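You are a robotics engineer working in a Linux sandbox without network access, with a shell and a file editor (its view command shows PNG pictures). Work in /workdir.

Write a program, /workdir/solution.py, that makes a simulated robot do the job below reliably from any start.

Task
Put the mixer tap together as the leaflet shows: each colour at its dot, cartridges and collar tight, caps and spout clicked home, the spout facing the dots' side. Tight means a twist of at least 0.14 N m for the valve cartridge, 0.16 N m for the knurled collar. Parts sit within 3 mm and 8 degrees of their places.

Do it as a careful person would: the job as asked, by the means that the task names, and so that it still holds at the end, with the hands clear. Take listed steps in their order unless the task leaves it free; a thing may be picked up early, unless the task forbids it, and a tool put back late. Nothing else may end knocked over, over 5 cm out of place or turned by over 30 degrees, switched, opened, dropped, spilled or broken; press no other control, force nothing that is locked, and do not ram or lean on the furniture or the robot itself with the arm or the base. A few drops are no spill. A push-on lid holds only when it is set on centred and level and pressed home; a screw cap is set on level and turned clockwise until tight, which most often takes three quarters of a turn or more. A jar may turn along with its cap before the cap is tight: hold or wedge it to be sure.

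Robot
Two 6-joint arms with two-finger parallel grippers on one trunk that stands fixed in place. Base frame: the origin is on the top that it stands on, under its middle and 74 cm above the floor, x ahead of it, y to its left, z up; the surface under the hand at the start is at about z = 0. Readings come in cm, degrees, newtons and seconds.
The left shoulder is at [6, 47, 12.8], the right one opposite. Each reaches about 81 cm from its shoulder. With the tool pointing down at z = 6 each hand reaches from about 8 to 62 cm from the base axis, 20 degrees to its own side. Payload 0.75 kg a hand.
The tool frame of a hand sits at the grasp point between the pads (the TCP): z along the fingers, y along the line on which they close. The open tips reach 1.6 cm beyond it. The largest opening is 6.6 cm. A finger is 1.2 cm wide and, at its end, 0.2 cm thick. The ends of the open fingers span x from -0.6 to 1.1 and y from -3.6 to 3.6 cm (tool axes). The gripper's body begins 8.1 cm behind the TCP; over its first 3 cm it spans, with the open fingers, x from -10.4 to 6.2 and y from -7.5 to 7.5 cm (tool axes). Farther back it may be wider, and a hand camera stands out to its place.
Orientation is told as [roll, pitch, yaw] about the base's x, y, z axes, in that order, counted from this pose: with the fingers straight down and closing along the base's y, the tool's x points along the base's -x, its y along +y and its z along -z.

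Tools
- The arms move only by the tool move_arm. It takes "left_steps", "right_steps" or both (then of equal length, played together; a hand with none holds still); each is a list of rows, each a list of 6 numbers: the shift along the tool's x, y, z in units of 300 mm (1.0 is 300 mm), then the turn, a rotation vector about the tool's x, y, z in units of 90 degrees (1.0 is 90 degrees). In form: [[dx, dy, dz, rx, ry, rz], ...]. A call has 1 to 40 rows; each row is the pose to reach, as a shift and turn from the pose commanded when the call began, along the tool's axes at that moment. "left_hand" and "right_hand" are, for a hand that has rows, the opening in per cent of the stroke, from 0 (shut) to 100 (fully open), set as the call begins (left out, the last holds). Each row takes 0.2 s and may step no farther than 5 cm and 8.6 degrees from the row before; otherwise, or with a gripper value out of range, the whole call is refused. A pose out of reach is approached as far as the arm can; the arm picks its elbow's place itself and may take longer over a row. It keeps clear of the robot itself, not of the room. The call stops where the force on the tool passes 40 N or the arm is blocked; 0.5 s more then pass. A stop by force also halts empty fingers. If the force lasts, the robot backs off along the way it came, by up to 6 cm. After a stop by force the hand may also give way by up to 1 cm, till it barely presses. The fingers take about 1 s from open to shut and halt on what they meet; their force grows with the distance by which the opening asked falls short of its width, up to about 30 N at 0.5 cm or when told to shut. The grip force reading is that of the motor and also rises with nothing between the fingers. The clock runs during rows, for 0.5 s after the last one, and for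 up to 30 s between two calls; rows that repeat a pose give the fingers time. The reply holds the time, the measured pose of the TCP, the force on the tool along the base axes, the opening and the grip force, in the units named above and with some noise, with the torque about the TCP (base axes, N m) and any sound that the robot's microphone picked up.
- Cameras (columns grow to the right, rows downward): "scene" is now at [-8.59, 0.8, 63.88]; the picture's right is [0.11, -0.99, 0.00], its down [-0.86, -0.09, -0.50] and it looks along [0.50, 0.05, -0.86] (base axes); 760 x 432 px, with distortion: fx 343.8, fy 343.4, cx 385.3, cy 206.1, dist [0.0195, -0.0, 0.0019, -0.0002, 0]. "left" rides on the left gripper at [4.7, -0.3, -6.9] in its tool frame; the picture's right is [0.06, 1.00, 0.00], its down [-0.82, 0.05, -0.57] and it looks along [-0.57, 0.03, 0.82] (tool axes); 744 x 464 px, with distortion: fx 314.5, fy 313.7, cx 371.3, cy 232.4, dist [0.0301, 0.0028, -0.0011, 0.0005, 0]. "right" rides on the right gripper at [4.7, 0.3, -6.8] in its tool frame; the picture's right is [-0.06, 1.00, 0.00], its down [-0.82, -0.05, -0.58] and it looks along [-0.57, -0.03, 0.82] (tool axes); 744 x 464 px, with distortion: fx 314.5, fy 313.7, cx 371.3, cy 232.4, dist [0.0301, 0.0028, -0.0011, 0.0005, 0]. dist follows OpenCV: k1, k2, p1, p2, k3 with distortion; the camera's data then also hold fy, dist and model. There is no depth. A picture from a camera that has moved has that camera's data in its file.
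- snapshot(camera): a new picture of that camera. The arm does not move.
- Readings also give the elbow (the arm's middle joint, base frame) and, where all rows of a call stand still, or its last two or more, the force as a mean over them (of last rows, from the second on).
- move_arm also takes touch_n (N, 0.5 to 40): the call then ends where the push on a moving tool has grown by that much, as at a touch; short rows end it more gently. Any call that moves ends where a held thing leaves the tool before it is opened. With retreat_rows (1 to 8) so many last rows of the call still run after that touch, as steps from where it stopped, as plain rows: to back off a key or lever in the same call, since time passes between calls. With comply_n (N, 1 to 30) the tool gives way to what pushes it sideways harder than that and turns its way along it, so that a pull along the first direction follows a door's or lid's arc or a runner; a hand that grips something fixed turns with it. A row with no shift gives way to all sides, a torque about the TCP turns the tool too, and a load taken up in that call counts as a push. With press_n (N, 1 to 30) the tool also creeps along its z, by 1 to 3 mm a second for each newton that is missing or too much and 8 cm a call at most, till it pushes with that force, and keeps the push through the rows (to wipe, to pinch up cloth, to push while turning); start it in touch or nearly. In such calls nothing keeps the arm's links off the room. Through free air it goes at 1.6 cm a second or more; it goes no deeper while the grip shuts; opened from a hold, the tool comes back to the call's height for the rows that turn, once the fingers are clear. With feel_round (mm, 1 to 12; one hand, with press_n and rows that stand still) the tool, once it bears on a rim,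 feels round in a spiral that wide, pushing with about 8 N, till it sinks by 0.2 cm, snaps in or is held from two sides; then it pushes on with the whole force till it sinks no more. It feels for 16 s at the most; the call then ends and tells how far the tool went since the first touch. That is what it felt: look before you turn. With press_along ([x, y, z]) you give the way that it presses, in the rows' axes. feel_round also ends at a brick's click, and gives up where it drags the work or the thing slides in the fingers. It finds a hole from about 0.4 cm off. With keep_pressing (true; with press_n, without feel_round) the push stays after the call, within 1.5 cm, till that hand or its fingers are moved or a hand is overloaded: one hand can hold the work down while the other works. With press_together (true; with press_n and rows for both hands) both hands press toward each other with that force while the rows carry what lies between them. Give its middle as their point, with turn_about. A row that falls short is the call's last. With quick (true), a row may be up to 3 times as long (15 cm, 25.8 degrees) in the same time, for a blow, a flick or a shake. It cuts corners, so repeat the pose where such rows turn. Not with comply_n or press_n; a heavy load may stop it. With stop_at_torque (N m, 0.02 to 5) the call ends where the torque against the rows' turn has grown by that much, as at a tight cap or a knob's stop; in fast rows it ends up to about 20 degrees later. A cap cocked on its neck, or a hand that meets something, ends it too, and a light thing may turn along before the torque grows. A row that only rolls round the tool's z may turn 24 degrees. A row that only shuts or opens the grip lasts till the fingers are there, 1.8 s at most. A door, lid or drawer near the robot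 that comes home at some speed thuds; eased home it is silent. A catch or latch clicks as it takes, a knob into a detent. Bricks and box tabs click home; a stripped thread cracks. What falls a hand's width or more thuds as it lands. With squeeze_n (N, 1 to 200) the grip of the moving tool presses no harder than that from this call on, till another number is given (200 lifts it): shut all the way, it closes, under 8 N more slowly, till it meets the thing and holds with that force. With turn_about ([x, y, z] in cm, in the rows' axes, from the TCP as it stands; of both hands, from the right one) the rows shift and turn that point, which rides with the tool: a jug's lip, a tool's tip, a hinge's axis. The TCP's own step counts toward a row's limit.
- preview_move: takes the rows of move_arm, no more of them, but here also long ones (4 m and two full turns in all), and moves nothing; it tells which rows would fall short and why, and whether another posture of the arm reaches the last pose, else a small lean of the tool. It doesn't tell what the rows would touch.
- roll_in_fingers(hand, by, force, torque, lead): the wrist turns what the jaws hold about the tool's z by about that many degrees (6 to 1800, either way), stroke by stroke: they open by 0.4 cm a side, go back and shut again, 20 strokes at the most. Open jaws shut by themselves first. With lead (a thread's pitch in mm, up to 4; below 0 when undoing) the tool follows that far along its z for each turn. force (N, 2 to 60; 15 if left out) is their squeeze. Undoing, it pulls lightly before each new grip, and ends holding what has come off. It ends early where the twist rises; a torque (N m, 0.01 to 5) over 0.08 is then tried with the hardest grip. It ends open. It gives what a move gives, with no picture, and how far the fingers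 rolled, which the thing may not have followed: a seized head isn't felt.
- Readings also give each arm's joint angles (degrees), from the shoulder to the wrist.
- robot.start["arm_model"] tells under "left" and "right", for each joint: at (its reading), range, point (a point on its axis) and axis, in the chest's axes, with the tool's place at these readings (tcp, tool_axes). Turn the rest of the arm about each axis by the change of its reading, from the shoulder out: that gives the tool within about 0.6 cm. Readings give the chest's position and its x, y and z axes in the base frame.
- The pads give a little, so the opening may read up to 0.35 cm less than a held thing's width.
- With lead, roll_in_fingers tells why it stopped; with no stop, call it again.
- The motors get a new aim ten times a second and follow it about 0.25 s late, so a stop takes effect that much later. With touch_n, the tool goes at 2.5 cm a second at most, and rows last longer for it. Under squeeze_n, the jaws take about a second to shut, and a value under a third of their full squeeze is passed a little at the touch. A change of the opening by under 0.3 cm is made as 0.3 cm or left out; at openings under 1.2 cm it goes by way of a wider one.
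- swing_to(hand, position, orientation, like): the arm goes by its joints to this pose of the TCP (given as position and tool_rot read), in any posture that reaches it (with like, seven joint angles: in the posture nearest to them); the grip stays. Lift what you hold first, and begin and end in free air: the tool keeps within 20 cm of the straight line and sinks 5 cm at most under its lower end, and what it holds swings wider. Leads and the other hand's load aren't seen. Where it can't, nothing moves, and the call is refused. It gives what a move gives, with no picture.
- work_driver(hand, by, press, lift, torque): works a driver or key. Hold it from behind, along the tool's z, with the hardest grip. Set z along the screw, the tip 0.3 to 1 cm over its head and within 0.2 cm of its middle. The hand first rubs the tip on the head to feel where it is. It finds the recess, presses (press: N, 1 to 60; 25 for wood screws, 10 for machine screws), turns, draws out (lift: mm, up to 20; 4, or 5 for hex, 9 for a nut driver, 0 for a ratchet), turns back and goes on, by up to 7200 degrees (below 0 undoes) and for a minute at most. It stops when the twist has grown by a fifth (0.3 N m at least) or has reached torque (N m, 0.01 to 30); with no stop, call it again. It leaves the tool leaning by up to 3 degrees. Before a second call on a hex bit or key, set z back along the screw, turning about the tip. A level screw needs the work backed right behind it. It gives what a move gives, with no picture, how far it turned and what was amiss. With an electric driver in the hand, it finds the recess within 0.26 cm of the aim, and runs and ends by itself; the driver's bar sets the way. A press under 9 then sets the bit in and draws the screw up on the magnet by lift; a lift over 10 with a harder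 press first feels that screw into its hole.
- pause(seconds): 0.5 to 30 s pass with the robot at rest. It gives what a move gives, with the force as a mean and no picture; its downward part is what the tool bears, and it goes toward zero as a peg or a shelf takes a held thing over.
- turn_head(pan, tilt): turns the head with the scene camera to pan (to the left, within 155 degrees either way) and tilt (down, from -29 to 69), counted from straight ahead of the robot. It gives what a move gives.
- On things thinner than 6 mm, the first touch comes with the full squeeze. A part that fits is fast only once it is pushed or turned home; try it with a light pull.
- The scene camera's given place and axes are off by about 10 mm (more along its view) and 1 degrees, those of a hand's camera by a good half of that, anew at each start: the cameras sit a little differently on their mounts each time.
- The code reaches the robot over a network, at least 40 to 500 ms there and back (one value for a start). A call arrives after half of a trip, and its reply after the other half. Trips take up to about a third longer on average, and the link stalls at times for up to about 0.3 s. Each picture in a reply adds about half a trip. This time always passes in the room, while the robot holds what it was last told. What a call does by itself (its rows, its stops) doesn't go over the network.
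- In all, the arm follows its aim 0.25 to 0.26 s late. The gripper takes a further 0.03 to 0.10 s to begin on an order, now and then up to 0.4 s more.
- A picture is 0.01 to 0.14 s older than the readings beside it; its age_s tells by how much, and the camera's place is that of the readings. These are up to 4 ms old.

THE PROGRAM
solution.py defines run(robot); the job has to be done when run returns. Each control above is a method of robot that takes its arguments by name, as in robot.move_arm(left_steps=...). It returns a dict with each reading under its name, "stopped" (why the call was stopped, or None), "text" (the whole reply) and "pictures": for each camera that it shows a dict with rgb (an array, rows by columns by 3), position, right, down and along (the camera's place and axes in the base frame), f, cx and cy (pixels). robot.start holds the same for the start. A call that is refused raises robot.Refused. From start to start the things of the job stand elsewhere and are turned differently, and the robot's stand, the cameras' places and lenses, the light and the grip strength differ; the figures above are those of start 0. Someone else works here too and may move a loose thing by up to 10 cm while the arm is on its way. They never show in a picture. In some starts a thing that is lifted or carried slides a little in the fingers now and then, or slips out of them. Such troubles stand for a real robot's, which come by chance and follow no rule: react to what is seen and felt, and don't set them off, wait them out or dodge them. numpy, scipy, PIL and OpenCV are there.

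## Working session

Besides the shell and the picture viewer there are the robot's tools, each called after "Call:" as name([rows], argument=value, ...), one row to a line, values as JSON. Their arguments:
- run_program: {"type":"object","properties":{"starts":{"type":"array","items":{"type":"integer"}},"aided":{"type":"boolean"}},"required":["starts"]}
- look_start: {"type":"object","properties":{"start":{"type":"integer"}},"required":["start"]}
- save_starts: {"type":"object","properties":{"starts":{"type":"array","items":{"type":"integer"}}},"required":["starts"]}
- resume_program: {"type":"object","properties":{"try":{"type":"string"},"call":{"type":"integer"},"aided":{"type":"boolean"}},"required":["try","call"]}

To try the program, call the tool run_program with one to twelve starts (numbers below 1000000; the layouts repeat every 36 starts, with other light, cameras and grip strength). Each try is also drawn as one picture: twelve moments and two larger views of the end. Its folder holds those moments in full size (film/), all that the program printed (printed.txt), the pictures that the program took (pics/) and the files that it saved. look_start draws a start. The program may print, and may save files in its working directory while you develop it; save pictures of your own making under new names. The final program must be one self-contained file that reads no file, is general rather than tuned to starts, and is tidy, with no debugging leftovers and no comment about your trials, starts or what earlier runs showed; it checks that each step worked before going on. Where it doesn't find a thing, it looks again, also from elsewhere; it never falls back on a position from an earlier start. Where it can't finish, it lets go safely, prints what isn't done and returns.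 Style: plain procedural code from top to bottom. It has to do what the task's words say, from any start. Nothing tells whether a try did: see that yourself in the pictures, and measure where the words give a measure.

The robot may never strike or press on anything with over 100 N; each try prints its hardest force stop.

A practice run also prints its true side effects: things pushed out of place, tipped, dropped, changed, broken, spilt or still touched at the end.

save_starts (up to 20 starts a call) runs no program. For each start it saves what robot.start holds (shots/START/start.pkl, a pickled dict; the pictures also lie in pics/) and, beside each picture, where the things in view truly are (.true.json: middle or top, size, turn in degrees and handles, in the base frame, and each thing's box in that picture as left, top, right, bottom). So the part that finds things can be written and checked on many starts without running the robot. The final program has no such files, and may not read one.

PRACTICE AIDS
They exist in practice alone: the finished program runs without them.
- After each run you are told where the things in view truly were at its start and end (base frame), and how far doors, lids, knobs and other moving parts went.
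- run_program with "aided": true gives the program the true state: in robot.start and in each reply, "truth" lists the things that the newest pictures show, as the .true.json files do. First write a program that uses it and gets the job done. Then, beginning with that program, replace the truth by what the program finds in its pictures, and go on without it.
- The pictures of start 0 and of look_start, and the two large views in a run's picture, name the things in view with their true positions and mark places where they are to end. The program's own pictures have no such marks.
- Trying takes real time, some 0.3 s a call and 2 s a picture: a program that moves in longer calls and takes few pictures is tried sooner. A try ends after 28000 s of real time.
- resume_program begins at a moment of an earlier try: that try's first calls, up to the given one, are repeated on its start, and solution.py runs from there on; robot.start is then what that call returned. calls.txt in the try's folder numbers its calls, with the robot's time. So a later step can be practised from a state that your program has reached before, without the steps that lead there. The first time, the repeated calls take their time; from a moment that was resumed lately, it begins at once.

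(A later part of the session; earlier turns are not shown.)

```bash
cd /workdir && cat src/b_calib.py; cat build.sh final.sh; ls src exp; cat tmp/ed.py; cat t48.py; cat t47.py
```

```text
# ---------------------------------------------------------------- cameras

FOCAL = 314
FINGER_EDGES = np.array([[[0.87, 0.155, 1.67], [1.52, 1.62, -1.6]],
                         [[0.87, -0.01, 1.67], [-0.12, -0.015, 1.66]],
                         [[-0.12, -0.015, 1.66], [-1.32, 0.32, -1.6]]])


def stated_pose(picture):
    U, _, V = np.linalg.svd(np.array([picture['right'], picture['down'], picture['along']]).T)
    return frame(U @ V, picture['position'])


def look(robot, hand):
    """A picture by a hand's camera, together with its lens and the place that it was taken from."""
    arm, picture = ARM[hand], robot.snapshot(camera=hand)['pictures'][hand]
    arm['q'] = inverse(hand, stated_pose(picture) @ np.linalg.inv(arm['stated mount']))
    return {'hand': hand, 'q': arm['q'], 'width': arm['width'], 'T': flange(hand, arm['q']) @ arm['mount'],
            'rgb': np.ascontiguousarray(picture['rgb']), 'focal': np.array([picture['f'], picture.get('fy', picture['f'])]),
            'centre': np.array([picture['cx'], picture['cy']]), 'dist': np.array(picture.get('dist', [0] * 5), float)}


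def project(view, points, T=None):
    T = view['T'] if T is None else T
    P = (points - T[:3, 3]) @ T[:3, :3]
    u = np.clip(P[..., :2] / np.maximum(P[..., 2:], 0.1), -3, 3)
    k1, k2, p1, p2 = view['dist'][:4]
    r = (u ** 2).sum(-1, keepdims=True)
    u = u * (1 + k1 * r + k2 * r * r + 2 * (u * [p2, p1]).sum(-1, keepdims=True)) + r * [p2, p1]
    return u * view['focal'] + view['centre']


def undistort(view, pixels):
    K = np.c_[np.r_[np.diag(view['focal']), [[0, 0]]], np.r_[view['centre'], 1]]
    return cv2.undistortPoints(np.array(pixels, float).reshape(-1, 1, 2), K, view['dist']).reshape(-1, 2)


def sample(image, pixels):
    flat = pixels.reshape(-1, 2)
    grid = np.zeros((len(flat) // 256 + 1, 256, 2), np.float32)
    grid.reshape(-1, 2)[:len(flat)] = flat
    values = cv2.remap(image, grid, None, cv2.INTER_NEAREST if image.dtype == np.uint8 else cv2.INTER_LINEAR)
    return values.reshape((-1,) + image.shape[2:])[:len(flat)].reshape(pixels.shape[:-1] + image.shape[2:])


def finger_edges(width, shares):
    """Points on the edges of both fingers that a hand camera sees in outline: finger, edge, point, xyz."""
    points = FINGER_EDGES[:, None, 0] + np.array(shares)[:, None] * (FINGER_EDGES[:, None, 1] - FINGER_EDGES[:, None, 0])
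    return np.array([(points + [0, width / 2, 0]) * [1, side, 1] for side in (-1, 1)])


def clear_pixels(view, margin=4):
    """1 where the picture shows something other than the camera's own fingers."""
    mask = np.ones(view['rgb'].shape[:2], np.uint8)
    for outer, _, inner in project(view, finger_edges(view['width'], [0, 1]), ARM[view['hand']]['mount']):
        beyond = [edge[0] + 1500 * (edge[1] - edge[0]) / length(edge[1] - edge[0]) for edge in (inner, outer)]
        cv2.fillPoly(mask, [np.array([outer[0], inner[0]] + beyond, np.int32)], 0)
    return cv2.erode(mask, np.ones((2 * margin + 1, 2 * margin + 1), np.uint8))


def sight_fingers(hand, views):
    """Find how the camera sits on the hand from the outline of the open fingers."""
    view, stated = views[0], ARM[hand]['stated mount']
    mean = np.mean([np.log(v['rgb'].mean(2) + 20) for v in views], 0).astype(np.float32)
    shares = np.linspace(0.1, 0.9, 14)
    points = finger_edges(FULL_OPENING, shares)
    along = project(view, finger_edges(FULL_OPENING, shares + 0.01), stated) - project(view, points, stated)
    outward = along[..., ::-1] * [1, -1] / length(along)[..., None] * np.outer([1, -1], [-1, 1, 1])[..., None, None]
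    points, outward = points.reshape(-1, 3), outward.reshape(-1, 2)
    shifts = np.stack(np.meshgrid(*[np.arange(-1.6, 1.61, 0.1)] * 2, np.arange(-3.6, 3.61, 0.3)), -1).reshape(-1, 3)
    shifts = shifts @ stated[:3, :3].T
    pixels = project(view, points - shifts[:, None], stated)
    soft = cv2.GaussianBlur(mean, (0, 0), 3)
    contrast = np.minimum(sample(soft, pixels - 5 * outward), sample(soft, pixels + 5 * outward)) > 0
    contrast = contrast * np.clip(sample(soft, pixels + 5 * outward) - sample(soft, pixels - 5 * outward), -1, 1)
    x = np.r_[shifts[contrast.sum(1).argmax()], 0, 0, 0]
    soft = np.exp(cv2.GaussianBlur(mean, (0, 0), 1))
    for reach in (12, 6, 3):
        pixels, steps = project(view, points, stated_with(hand, x)), np.arange(-reach, reach + 0.01, 0.1)
        rise = cv2.GaussianBlur(np.gradient(sample(soft, pixels[:, None] + steps[:, None] * outward[:, None]), axis=1), (0, 0), 5, sigmaY=0.01)
        edge = pixels + steps[rise.argmax(1), None] * outward

        def misfit(x, edge=edge):
            return ((project(view, points, stated_with(hand, x)) - edge) * outward).sum(1)
        x = least_squares(lambda x: np.r_[misfit(x), x / [3, 3, 3, 1, 1, 1]], x, loss='cauchy', f_scale=reach / 6).x
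    good = np.abs(misfit(x)) < 0.8
    ARM[hand].update({'errors': np.r_[np.zeros(12), x], 'mount': stated_with(hand, x), 'finger misfit': lambda x: misfit(x)[good]})


def stated_with(hand, x):
    stated = ARM[hand]['stated mount']
    return frame(twist(x)[:3, :3] @ stated[:3, :3], stated[:3, 3] + x[:3])


def match_features(views):
    """Features seen in three views or more: a row for each sighting, with view, feature and direction."""
    sift, spots, looks = cv2.SIFT_create(1800, contrastThreshold=0.008, edgeThreshold=8, enable_precise_upscale=True), [], []
    for view in views:
        keys, words = sift.detectAndCompute(cv2.cvtColor(view['rgb'], cv2.COLOR_RGB2GRAY), clear_pixels(view, 9))
        spots.append(undistort(view, [key.pt for key in keys]))
        looks.append(np.sqrt(words / np.maximum(words.sum(1, keepdims=True), 1)))
    first, links = np.cumsum([0] + [len(s) for s in spots]), []
    for i in range(len(views)):
        for j in range(i):
            alike = looks[i] @ looks[j].T
            a, b = np.arange(len(alike)), alike.argmax(1)
            best, mutual = alike[a, b], alike.max(0)[b]
            alike[a, b] = 0
            keep = (best >= mutual) & (1 - best < 0.52 * (1 - alike.max(1)))
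            a, b = a[keep], b[keep]
            if len(a) >= 15:
                fits = cv2.findEssentialMat(spots[i][a], spots[j][b], np.eye(3), cv2.RANSAC, 0.999, 1 / FOCAL, 300)[1]
                if fits is not None and fits.sum() >= 15:
                    links.append(np.c_[first[i] + a, first[j] + b][fits[:, 0] > 0])
    links = np.concatenate(links)
    feature = connected_components(coo_matrix((np.ones(len(links)), links.T), (first[-1],) * 2), directed=False)[1]
    seen_in = np.repeat(np.arange(len(views)), np.diff(first))
    sightings = np.bincount(feature)
    distinct = np.bincount(np.unique(np.c_[feature, seen_in], axis=0)[:, 0])
    keep = ((sightings >= 3) & (sightings == distinct))[feature]
    return np.c_[seen_in, feature, np.concatenate(spots)][keep]


def camera_poses(views, x):
    """Where the views were taken, given the errors x: for each arm those of its base, its joints and its camera."""
    poses, q = np.zeros((len(views), 4, 4)), np.array([view['q'] for view in views])
    for hand, part in zip(SIDE, x.reshape(2, 18)):
        ARM[hand].update(errors=part, base=frame(p=shoulder(hand)) @ twist(part[:6]) @ frame(p=-shoulder(hand)),
                         offset=part[6:12], mount=stated_with(hand, part[12:]))
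        own = [view['hand'] == hand for view in views]
        poses[own] = flange(hand, q[own]) @ ARM[hand]['mount']
    return poses


def adjust(views, sightings, heights):
    """Bundle adjustment of both arms' errors. Some features lie at known heights.
    Returns the places of the features that were found well."""
    seen_in, directions = sightings[:, 0].astype(int), sightings[:, 2:]
    names, feature = np.unique(sightings[:, 1], return_inverse=True)
    known, level = np.isin(names, list(heights)), np.array([heights.get(name, 0.0) for name in names])
    spread = np.tile([.3, .3, .5, .5, .5, .5, .01, 1, 1, 3, 2, 4, 3, 3, 3, .7, .7, .7], 2)

    def prior(x):
        return np.r_[x / spread, ARM['left']['finger misfit'](x[12:18]) / 0.4, ARM['right']['finger misfit'](x[30:]) / 0.4]
    x = np.r_[ARM['left']['errors'], ARM['right']['errors']]
    T, points = camera_poses(views, x)[seen_in], np.zeros((len(names), 3))
    rays = np.einsum('nij,nj->ni', T[:, :3, :3], np.c_[directions, np.ones(len(T))])
    points[feature] = T[:, :3, 3] + rays * (T[:, 2, 3] / np.maximum(-rays[:, 2], 0.2))[:, None]
    gather = coo_matrix((np.ones(len(T)), (feature, np.arange(len(T))))).tocsr()
    for step in range(36):
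        scale, nudges = max(30 * 0.8 ** step, 0.5), x + np.eye(len(x)) * 1e-4
        moved = np.array([camera_poses(views, nudge) for nudge in nudges])
        T = camera_poses(views, x)
        turns = Rotation.from_matrix((moved[..., :3, :3] @ np.swapaxes(T[:, :3, :3], 1, 2)).reshape(-1, 3, 3)).as_rotvec()
        motion = np.concatenate([moved[..., :3, 3] - T[:, :3, 3], turns.reshape(len(x), -1, 3)], -1).transpose(1, 2, 0) / 1e-4
        R, sight = T[seen_in, :3, :3], points[feature] - T[seen_in, :3, 3]
        P = np.einsum('nji,nj->ni', R, sight)
        depth = np.maximum(P[:, 2:], 3)
        miss = FOCAL * (P[:, :2] / depth - directions)
        weight = 2.5 / np.sqrt(1 + (length(miss) / (scale + known[feature])) ** 2)
        by_point = np.concatenate([np.broadcast_to(np.eye(2), (len(P), 2, 2)), -(P[:, :2] / depth)[..., None]], 2)
        by_point = by_point * (FOCAL * weight / depth[:, 0])[:, None, None] @ np.swapaxes(R, 1, 2)
        by_x = np.concatenate([-by_point, np.cross(by_point, sight[:, None])], 2) @ motion[seen_in]
        miss = miss * weight[:, None]
        V, W, g = [(gather @ (np.swapaxes(by_point, 1, 2) @ M).reshape(len(P), -1)).reshape(len(names), 3, -1)
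                   for M in (by_point, by_x, miss[..., None])]
        above = points[:, 2] - level
        firmness = known * 100 / (scale ** 2 + (3 * above) ** 2)
        V[:, 2, 2] += firmness
        g[:, 2, 0] += firmness * above
        V = np.linalg.inv(V + 0.02 * np.eye(3))
        A = np.r_[by_x.reshape(-1, len(x)), (np.array([prior(nudge) for nudge in nudges]) - prior(x)).T / 1e-4]
        Y, W = (V @ W).reshape(-1, len(x)), W.reshape(-1, len(x))
        change = np.linalg.solve(A.T @ A - W.T @ Y, Y.T @ g.ravel() - A.T @ np.r_[miss.ravel(), prior(x)])
        points -= np.clip((V @ g)[..., 0] + (Y @ change).reshape(-1, 3), -8, 8)
        x = x + change
    for view, T in zip(views, camera_poses(views, x)):
        view['T'] = T
    DEBUG.update(x=x, error=length(miss) / weight, seen_in=seen_in, known=known[feature], points=points, above=above[known])  # DEBUG
    return points[(gather @ (length(miss) / weight > 1.5) == 0) & (np.trace(V, axis1=1, axis2=2) < 0.5)]
cd /workdir; cat src/[a-y]_*.py exp/dbg.py $1 > solution.py; python3 -m py_compile solution.py
cd /workdir; cat src/[a-y]_*.py | grep -v "# DEBUG$" > solution.py; python3 -m py_compile solution.py; grep -n "DEBUG\|note(\|log(\|spy(\|inject" solution.py | grep -v "np.log"; wc solution.py
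exp:
cal0.py
capture.py
creep.py
dbg.py
drops.py
e3.py
e4.py
e5.py
e6.py
e7.py
e8.py
guard.py
lib.py
m1.py
m10.py
m11.py
m12.py
m13.py
m14.py
m15.py
m16.py
m17.py
m18.py
m2.py
m3.py
m4.py
m5.py
m6.py
m7.py
m8.py
m9.py
mv.py
rel.py
res.py
short.py
wedge.py
x.py

src:
a_base.py
b_calib.py
c_shapes.py
d_find.py
e_move.py
e_plan.py
f_job.py
import sys
def sub(f,a,b):
    s=open('src/'+f).read()
    assert s.count(a)==1,(f,a[:60],s.count(a))
    open('src/'+f,'w').write(s.replace(a,b))
def func(f,name,new):
    import re
    s=open('src/'+f).read(); m=re.search(r'^def %s\(.*?(?=^\n\n\S|\Z)'%name,s,re.S|re.M); assert m,name
    open('src/'+f,'w').write(s[:m.start()]+new.strip('\n')+'\n'+s[m.end():])
from lg import *
from multiprocessing import Pool
def job(d):
    L=logs(d[5:]); rows=[]; H=[]
    for a,b in zip(L,L[1:]):
        if a['tag']==b['tag']=='locate' and a['name']==b['name']!='spout' and b['calls']-a['calls']<7:
            va,vb=V(a),V(b); n=b['name']; P=b['pose']; s=middle_of(n,P)-vb['T'][:3,3]; s/=length(s)
            u=np.cross(s,UP); u/=length(u); w=np.cross(s,u)
            s0=likeness(SHAPES[n],P[None],[va,vb],(),.15)[0]
            p,sc=fit(SHAPES[n],P,[va,vb],np.c_[[1.2*s,.12*u,.12*w],np.zeros((3,3))],.12)
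            rows.append((n,d[-3:],b['calls'],np.degrees(np.arcsin(-s[2])),(p-P)[:3,3]@s,(p-P)[2,3],s0,sc,P[0,3],P[1,3],vb['hand']))
        if a['tag']==b['tag']=='in place' and a['name']=='handle':
            p,sc=fit(SHAPES['handle'],a['pose'],[V(a),V(b)],sliding(.3,45)+[[0,0,.3,0,0,0]],.15,a['others'])
            H.append((d[-3:],wrap(heading_of(p)-heading_of(a['pose']),90),sc))
    return rows,H
if __name__=='__main__':
    O=Pool(2).map(job,sorted(glob.glob('runs/05[67]*'))); R=sum([o[0] for o in O],[]); H=sum([o[1] for o in O],[])
    pickle.dump(R,open('tmp/depth.pkl','wb'))
    for n in sorted({r[0] for r in R}):
        X=np.array([r[3:8] for r in R if r[0]==n and r[3]>40 and r[7]>.3]); print('%-15s'%n,len(X),'along',np.percentile(X[:,1],[5,25,50,75,95]),'score',np.median(X[:,3:],0))
    for r in sorted(R,key=lambda r:r[3]):
        if r[3]<38: print('%-12s'%r[0][:12],r[1],r[10][0],np.array(r[3:10]))
    print(np.array(sorted(h[1] for h in H)),min(h[2] for h in H))
from lg import *
from multiprocessing import Pool
def job(d):
    L=logs(d[5:]); rows=[]
    for i,l in enumerate(L):
        if l['tag']=='held' and L[i-1]['tag']=='locate':
            v=V(l); T=l['tips']; held=np.linalg.inv(T)@l['pose']; n=l['name']
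            sq=np.diag([1,(v['width']+.1)/2.5 if n=='spout seal' else 1,1,1])
            sc=likeness(SHAPES[n],T@shifted(sq@held,SLIPS.reshape(-1,3)),[v],(),.15)
            S=SLIPS.reshape(-1,3); b=S[sc.argmax()]
            sight=carry(held,middle_of(n,np.eye(4))[None])[0]+ARM[v['hand']]['tips'][:3,3]-ARM[v['hand']]['mount'][:3,3]; sight/=length(sight)
            off=length(np.cross(S,sight)); near=(off<.2)&(length(S)<.6)
            rows.append((n,d[-3:],l['calls'],off[sc.argmax()],sc.max(),sc[near].max()/sc.max(),v['width'],np.degrees(np.arccos(-T[2,2])),tile(l,160,110)))
    return rows
if __name__=='__main__':
    R=sum(Pool(2).map(job,sorted(glob.glob('runs/05[267]*'))),[])
    for n in sorted({r[0] for r in R}):
        X=np.array([r[3:6] for r in R if r[0]==n]); print('%-15s'%n,len(X),'off',np.percentile(X[:,0],[50,90,97,100]),'max',np.percentile(X[:,1],[0,50]),'ratio',np.percentile(X[:,2],[0,3,10]))
    R.sort(key=lambda r:r[5])
    for r in R[:18]: print(r[:3],np.array(r[3:8]))
    mont([r[-1] for r in R[:18]],9,'tmp/m.png',1)
```

```bash
cd /workdir && cat src/*debug* 2>/dev/null | head -150; cat an.py; cat st.sh; cat lg.py; ls runs | tail -30
```

```text
import sys,glob,re,numpy as np
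HOME={'seat seal':4.8,'red cartridge':8.1,'blue cartridge':8.1,'base ring':4.8,'shroud':6.9,'handle':9.4,'red cap':11.0,'blue cap':11.0,'strainer':4.8,'bush':5.9,'spout seal':7.0,'collar':7.1}
def vec(s): return [np.array(x.replace(',',' ').split(),float) for x in re.findall(r'\[([-\d., e]+)\]',s)]
for d in sorted(glob.glob(f'runs/{sys.argv[1]}*')):
    steps=open(d+'/notes.txt').read().split('== step'); o=[]
    for st in steps[1:]:
        L=st.splitlines(); n=int(L[0].split()[0]); names=[k for k in list(HOME)+['spout'] for l in L[1:2] if l.startswith(k)]
        if not names: continue
        name=names[0]; f=[]
        pecks=[l for l in L if re.match(r'  down \d',l) and np.abs(vec(l)[0]).max()>0]
        if pecks: f.append('pecks%d'%len(pecks))
        for k in ('FAILED','STOP','found again','pop','thud','relay'): 
            if k in st and not (k=='relay' and st.count(k)<2): f.append(k+str(st.count(k)))
        for l in L:
            if l.startswith('  in hand') and np.abs(vec(l)[0]).max()>.2: f.append('shift%s'%vec(l)[0])
            if l.startswith('  screwed') and not 1000<int(l.split()[1])<1200: f.append('turned'+l.split()[1])
        if ('cap' in name or name=='spout') and 'snap' not in st: f.append('NOSNAP')
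        P=[l for l in L if l.startswith('  placed') and vec(l)]
        if P and name in HOME:
            z=vec(P[-1])[0][2]; t=float(P[-1].split('tilt')[1].split()[0])
            if abs(z-HOME[name])>.12 or t>4: f.append('Z%.1f/t%d'%(z,t))
        if f: o.append('%d:%s %s'%(n,name[:2]+name[-3:],','.join(f)))
    print(d[5:],steps[-1].splitlines()[0],'|',' | '.join(o),'|',open(d+'/printed.txt').read()[-300:].strip())
st () 
{ 
    awk -v a="== step $2 " -v b="== step" 'index($0,a)==1{f=1;next} f&&index($0,b)==1{exit} f' runs/$1/notes.txt | grep -v "route" | cut -c1-${3:-130}
}
from dev import *
def logs(run):
    d=sorted(glob.glob(f'runs/{run}*'))[0]; L=[]
    with open(d+'/log.pkl','rb') as f:
        while 1:
            try: L.append(pickle.load(f))
            except EOFError: break
    S=pickle.load(open(d+'/state0.pkl','rb')); ARM.clear(); ARM.update(S['arm']); WORLD.clear(); WORLD.update(S['world'])
    return L
def V(l):
    v=dict(l['view']); v['rgb']=cv2.imdecode(v['rgb'],1); return v
def tile(l,zoom=240,size=None,outl=True):
    v=V(l); n=l.get('name') or l['boss']+' boss'; sh=SHAPES[n]; pose=l['pose'] if 'pose' in l else WORLD['seats'][v['hand'],l['boss']]
    if n=='spout': sh=sh+SHAPES['spigot']; im=v['rgb'][:,:,::-1].copy(); e=outline(moved(sh,pose),v['T'][:3,3],.15)[0]; [cv2.circle(im,(int(p[0]),int(p[1])),1,(0,255,0),-1) for p in project(v,e[:,0]).clip(-1e3,1e3)]; return cv2.resize(im[:,140:604],(zoom,zoom),interpolation=cv2.INTER_AREA)[::-1,::-1].copy()
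    im=draw(v,sh,pose,size=size,zoom=zoom)[::-1,::-1].copy(); cv2.putText(im,'%s %d'%(l['tag'],l['calls']),(2,12),0,.4,(0,255,255)); return im
if __name__=='__main__':
    L=logs(sys.argv[1]); ims=[tile(l,size=None if l['tag']=='seat' else 75 if 'ring' not in l['name'] and 'handle' not in l['name'] and 'collar' not in l['name'] else 110) for l in L if eval(sys.argv[2],dict(n=l.get('name',''),t=l['tag'],c=l['calls']))]
    mont(ims[:int(sys.argv[3]) if len(sys.argv)>3 else 24],6,'tmp/m.png',1)
054_start29
054_start9
055_start4
056_start113
056_start114
056_start115
056_start116
056_start117
056_start118
056_start119
056_start120
056_start121
056_start122
056_start123
056_start124
057_start125
057_start126
057_start127
057_start128
057_start129
057_start130
057_start131
057_start132
057_start133
057_start134
057_start135
057_start136
058_start128
059_start128
060_start128
```

```bash
cd /workdir && cat exp/dbg.py exp/res.py; cat t44.py; python3 an.py 057
```

```text
import pickle, time, os  # DEBUG
np.set_printoptions(precision=2, suppress=True, linewidth=220)
DEBUG = {'calls': 0, 'truth': [], 'shots': 0}
def note(*a):
    with open('notes.txt', 'a') as f: print(*a, file=f)
def log(tag, view, **more):
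    with open('log.pkl', 'ab') as f:
        pickle.dump(dict(tag=tag, view=dict({k: x for k, x in view.items() if k not in ('edges', 'colours', 'clear')}, rgb=cv2.imencode('.jpg', view['rgb'], [1, 97, cv2.IMWRITE_JPEG_SAMPLING_FACTOR, cv2.IMWRITE_JPEG_SAMPLING_FACTOR_444])[1]),
                         tips=tips(view['hand'], view['q']), truth=DEBUG['truth'], calls=DEBUG['calls'], **more), f)
def describe(T):
    return 'head %.0f pitch %.0f' % (np.degrees(np.arctan2(-T[0, 1], T[1, 1])), np.degrees(np.arctan2(T[2, 0], -T[2, 2])))
def truth_of(robot, hand, thing, fresh=True):
    if not DEBUG['aided']: return ''
    if fresh and DEBUG.get('fresh'): look(robot, hand)
    elif fresh: return ''
    key = thing['name'].split()[-1]; c = tips(hand)[:2, 3]
    T = [t for t in DEBUG['truth'] if t['name'].split()[-1] == key and ('seat' in t['name']) == ('seat' in thing['name'])]
    if not T: return 'unseen'
    t = min(T, key=lambda t: length(np.array(t['centre'][:2]) - c))
    return '%s tilt %s yaw %s' % (t['centre'], t['tilt'], t['yaw'])
def spy(robot, hand, tag, thing=None):
    load = thing or ARM[hand]['load']
    if not DEBUG['aided'] or not load or load['name'] != 'spout': return
    robot.snapshot(camera='scene'); P = load['pose'] if thing else tips(hand) @ load['held']
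    note('   spy', tag, 'mid', carry(P, np.array([[4.1, 0, 7.85]]))[0], 'foot %.2f yaw %.0f' % (P[2, 3], heading_of(P) + 90), 'true', [(t['centre'], t['yaw'], t['tilt'], t['foot_top_z']) for t in DEBUG['truth'] if t['name'] == 'tap spout'][:1], ARM[hand]['force'], ARM[hand]['width'])
def checkpoint(robot, step):
    with open('state%d.pkl' % step, 'wb') as f:
        pickle.dump(dict(arm={h: {k: x for k, x in ARM[h].items() if k != 'finger misfit'} for h in ARM}, world=WORLD, calls=DEBUG['calls']), f)
    pickle.dump(DEBUG.get('moves'), open('moves.pkl', 'wb'))
    note('== step', step, 'calls', DEBUG['calls'], 'cpu %.0f' % time.process_time())
class Spy:
    def __init__(s, robot): s.r, s.start, s.Refused = robot, robot.start, robot.Refused
    def __getattr__(s, n):
        def call(**k):
            r = getattr(s.r, n)(**k); DEBUG['calls'] += 1
            if n == 'snapshot': DEBUG['truth'] = r.get('truth', [])
            h = [l for l in r['text'].splitlines() if l.startswith('heard')]
            if h: note('  ', h, 'call', DEBUG['calls'])
            return r
        return call
plain_run = run
def run(robot):
    DEBUG['aided'] = 'truth' in robot.start
    plain_run(Spy(robot))
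INJECT = 0
def inject(seat, load):
    rng = np.random.default_rng()
    if load['name'].split()[-1] in ('shroud', 'handle', 'cap') and rng.random() < INJECT:
        d = 0.25 * turn(2, rng.random() * 360)[:, 0]; note('  INJECT', d); return shifted(seat, d)
    return seat

import glob
def run(robot):
    DEBUG['aided'] = 'truth' in robot.start
    now = robot.start['time_s']
    for d in sorted(glob.glob('/workdir/runs/0[3-9]*') + glob.glob('/workdir/runs/1*'))[::-1]:
        if not os.path.exists(d + '/calls.txt') or not os.path.exists(d + '/notes.txt'): continue
        T = {int(l.split()[0]): float(l.split()[1]) for l in open(d + '/calls.txt') if l[0].isdigit()}
        hit = [int(l.split()[2]) for l in open(d + '/notes.txt') if l.startswith('== step') and l.split()[2] != '99' and not (l.split()[2] == '0' and open(d + '/notes.txt').read(7) == 'resumed') and abs(T.get(int(l.split()[4]), -9) - now) < 0.7]
        if hit: break
    else: print('no state for', now); return
    S = pickle.load(open(d + '/state%d.pkl' % hit[0], 'rb')); ARM.update(S['arm']); WORLD.update(S['world']); DEBUG['calls'] = S['calls']
    robot = Spy(robot); note('resumed', d, hit)
    for thing in WORLD['things']: thing.pop('tried', None)
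    checkpoint(robot, 0)
    for step, (name, boss) in list(enumerate(LEAFLET))[hit[0]:]:
        if not install(robot, name, boss):
            print('Not done', name, boss); checkpoint(robot, 99); break
        checkpoint(robot, step + 1)
    withdraw(robot)
from lg import *
from multiprocessing import Pool
def survey_views(run):
    d='runs/'+run; S=pickle.load(open(d+'/state0.pkl','rb')); ARM.clear(); WORLD.clear(); ARM.update(S['arm']); WORLD.update(S['world'])
    for h in SIDE: ARM[h]['width']=6.6
    fs=sorted((f[:-4] for f in os.listdir(d+'/pics') if f.endswith('png') and not f.startswith('000')),key=lambda f:int(f.split('_')[0]))[:26]
    class R:
        def snapshot(s,camera): return {'pictures':{camera:picture(d+'/pics/'+s.f)}}
    r=R(); V=[]
    for f in fs: r.f=f; V.append(look(r,f.split('_')[1]))
    return V
def job(run):
    try: V=survey_views(run)
    except Exception as e: return run+' '+str(e)
    found=find_things(V,[n for n,_ in LEAFLET]); out=[]
    for p,s,n in sorted(DEBUG['tries'],key=lambda t:-t[1]/TYPICAL_LIKENESS[t[2]]):
        m=middle_of(n,p)
        near=[t for t in found if length((m-middle_of(t['name'],t['pose']))[:2])<2.2]
        if near: continue
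        out.append('%s %.2f t%d %s v%d'%(n,s/TYPICAL_LIKENESS[n],np.degrees(np.arccos(np.clip(p[2,2],-1,1))),m[:2].round(),len(best_views(V,m*[1,1,0],9))))
        if len(out)==2: break
    low=min(found,key=lambda t:t['score'])
    return '%s n%d low %s %.2f minviews %d| %s'%(run,len(found),low['name'],low['score'],min(len(best_views(V,t['pose'][:3,3]*[1,1,0],9)) for t in found),' | '.join(out))
if __name__=='__main__':
    runs=[d[5:] for p in sys.argv[1:] for d in sorted(glob.glob('runs/'+p+'*'))]
    for r in Pool(8).map(job,runs,1): print(r)
057_start125  17 calls 1212 cpu 147 | 0:seeal FAILED1,found again1 | 2:redge relay2 | 3:bldge relay2 | 
057_start126  17 calls 1273 cpu 133 | 2:redge relay2 | 3:bldge FAILED1,turned1200 | 9:hadle FAILED1 | 
057_start127  99 calls 681 cpu 108 | 1:seeal found again1,relay2 | 2:redge FAILED1 | 3:bldge relay2 | Not done: shroud at the red boss; shroud at the blue boss; handle at the red boss; handle at the blue boss; red cap at the red boss; blue cap at the blue boss; strainer at the middle boss; bush at the middle boss; spout seal at the middle boss; collar at the middle boss; spout at the middle boss
057_start128  17 calls 1284 cpu 164 | 1:seeal FAILED2 | 2:redge relay2 | 5:baing FAILED1,found again1 | 
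057_start129  99 calls 192 cpu 73 | 1:seeal STOP1 | e blue boss; shroud at the red boss; shroud at the blue boss; handle at the red boss; handle at the blue boss; red cap at the red boss; blue cap at the blue boss; strainer at the middle boss; bush at the middle boss; spout seal at the middle boss; collar at the middle boss; spout at the middle boss
057_start130  17 calls 1260 cpu 148 | 2:redge relay2 | 
057_start131  17 calls 1303 cpu 199 | 2:redge relay2 | 3:bldge relay2,shift[0.4 0.  0. ] | 16:spout STOP2 | 
057_start132  17 calls 1263 cpu 140 | 1:seeal STOP1,found again1 | 9:hadle pecks1 | 
057_start133  17 calls 1310 cpu 176 | 2:redge FAILED1,found again1,relay3 | 3:bldge relay2 | 15:colar turned1275 | 
057_start134  17 calls 1226 cpu 151 | 3:bldge relay2 | 7:shoud pecks1 | 13:buush FAILED1,found again1 | 
057_start135  17 calls 1345 cpu 219 | 16:spout pecks1 | 
057_start136  99 calls 873 cpu 124 | 2:redge relay2 | 9:hadle FAILED1 | 11:blcap FAILED4,STOP1,relay4,NOSNAP | Not done: blue cap at the blue boss; strainer at the middle boss; bush at the middle boss; spout seal at the middle boss; collar at the middle boss; spout at the middle boss
```

```bash
cd /workdir && . ./st.sh; st 057_start136 10 150 | head -60; echo ....; st 057_start129 0 150 | head -40; echo ...; st 057_start129 1 150 | head -50
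```

```text
red cap red left [18.14 -2.5 ] cost 1.1 head -135 pitch -10 w 1.8 
  locate [0.07 0.07 0.  ] 0.53
  locate [0. 0. 0.] 0.52
  at [ 0.01 -0.11  0.09]
  shut 1.68
  in hand [0. 0. 0.] 0.81 w 1.68 
  down 10.45 [0. 0.] [ 0.03 -0.03  0.  ] [-0.01  0.02  0.02] [ 0.1 -0.2  0.6] 0.02
  last 
  placed 
  press 0.5 [ 0.18 -0.21 -0.  ] [ 0.5 -1.   2. ] [0.07 0.08 0.03]
  press 0.9 [ 0.19 -0.19 -0.09] [ 0.5 -2.7 11.8] [ 0.19  0.12 -0.04]
  press 1.3 [ 0.17 -0.18 -0.1 ] [ 1.2 -2.9 14.8] [0.18 0.19 0.01]
   ['heard: snap'] call 815
  press 1.7 [ 0.13 -0.17 -0.17] [ 1.6 -3.8 16.1] [0.2  0.13 0.04]
  placed 
....
seat seal red left [ 9.28 18.34] cost 4.6 head 15 pitch 20 w 1.8 ('relay', array([22.8, 13.6,  0. ]))
  locate [ 0.12 -0.02  0.  ] 0.80
  locate [-0.02 -0.06  0.  ] 0.76
  at [-0.06 -0.04  0.07]
  shut 1.69
  in hand [0. 0. 0.] 0.90 w 1.73 
seat seal red left [22.8 13.6] cost 0.0 head -60 pitch 0 w 1.8 
  locate [-0.02  0.08  0.  ] 0.77
  locate [ 0.02 -0.04  0.  ] 0.76
  at [0.11 0.03 0.04]
  shut 1.73
  in hand [0. 0. 0.] 0.88 w 1.73 
  down 5.98 [0. 0.] [ 0.01  0.03 -0.06] [0.04 0.01 0.01] [-0.7  0.1  1.5] 0.01
  last 
  placed 
  tamp [0.02 0.01 0.16] [-0.4  0.2  0.6] 0.04 0.17 0.17 0.16
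  in place 0.40 caught 0.43 [0.   0.   1.29] 
...
seat seal blue left [19.4 -0.4] cost 0.6 head -0 pitch 10 w 1.8 
  locate [0.01 0.02 0.  ] 0.79
  locate [ 0.02 -0.06  0.  ] 0.80
  at [-0.04 -0.09  0.04]
  shut 1.62
  in hand [0. 0. 0.] 1.05 w 1.62 
  DROPPED seat seal [34.39 15.56  5.76] 0.0 163
STOP left ["left joints allow a turn about the tool's z of: [170.0, -170.0]", 'stopped in row 4 (left hand): the held thing left the tool; the command
  placed 
  tamp [ 0.17 -0.18  0.95] [-0.3 -1.1  2.8] 0.04 0.95
  tamp [ 0.13 -0.26  0.87] [-2.1  1.5  0.1] 0.04 0.87
  tamp [ 0.36 -0.08  0.87] [ 2.8 -1.6  3.2] 0.04 0.87
```

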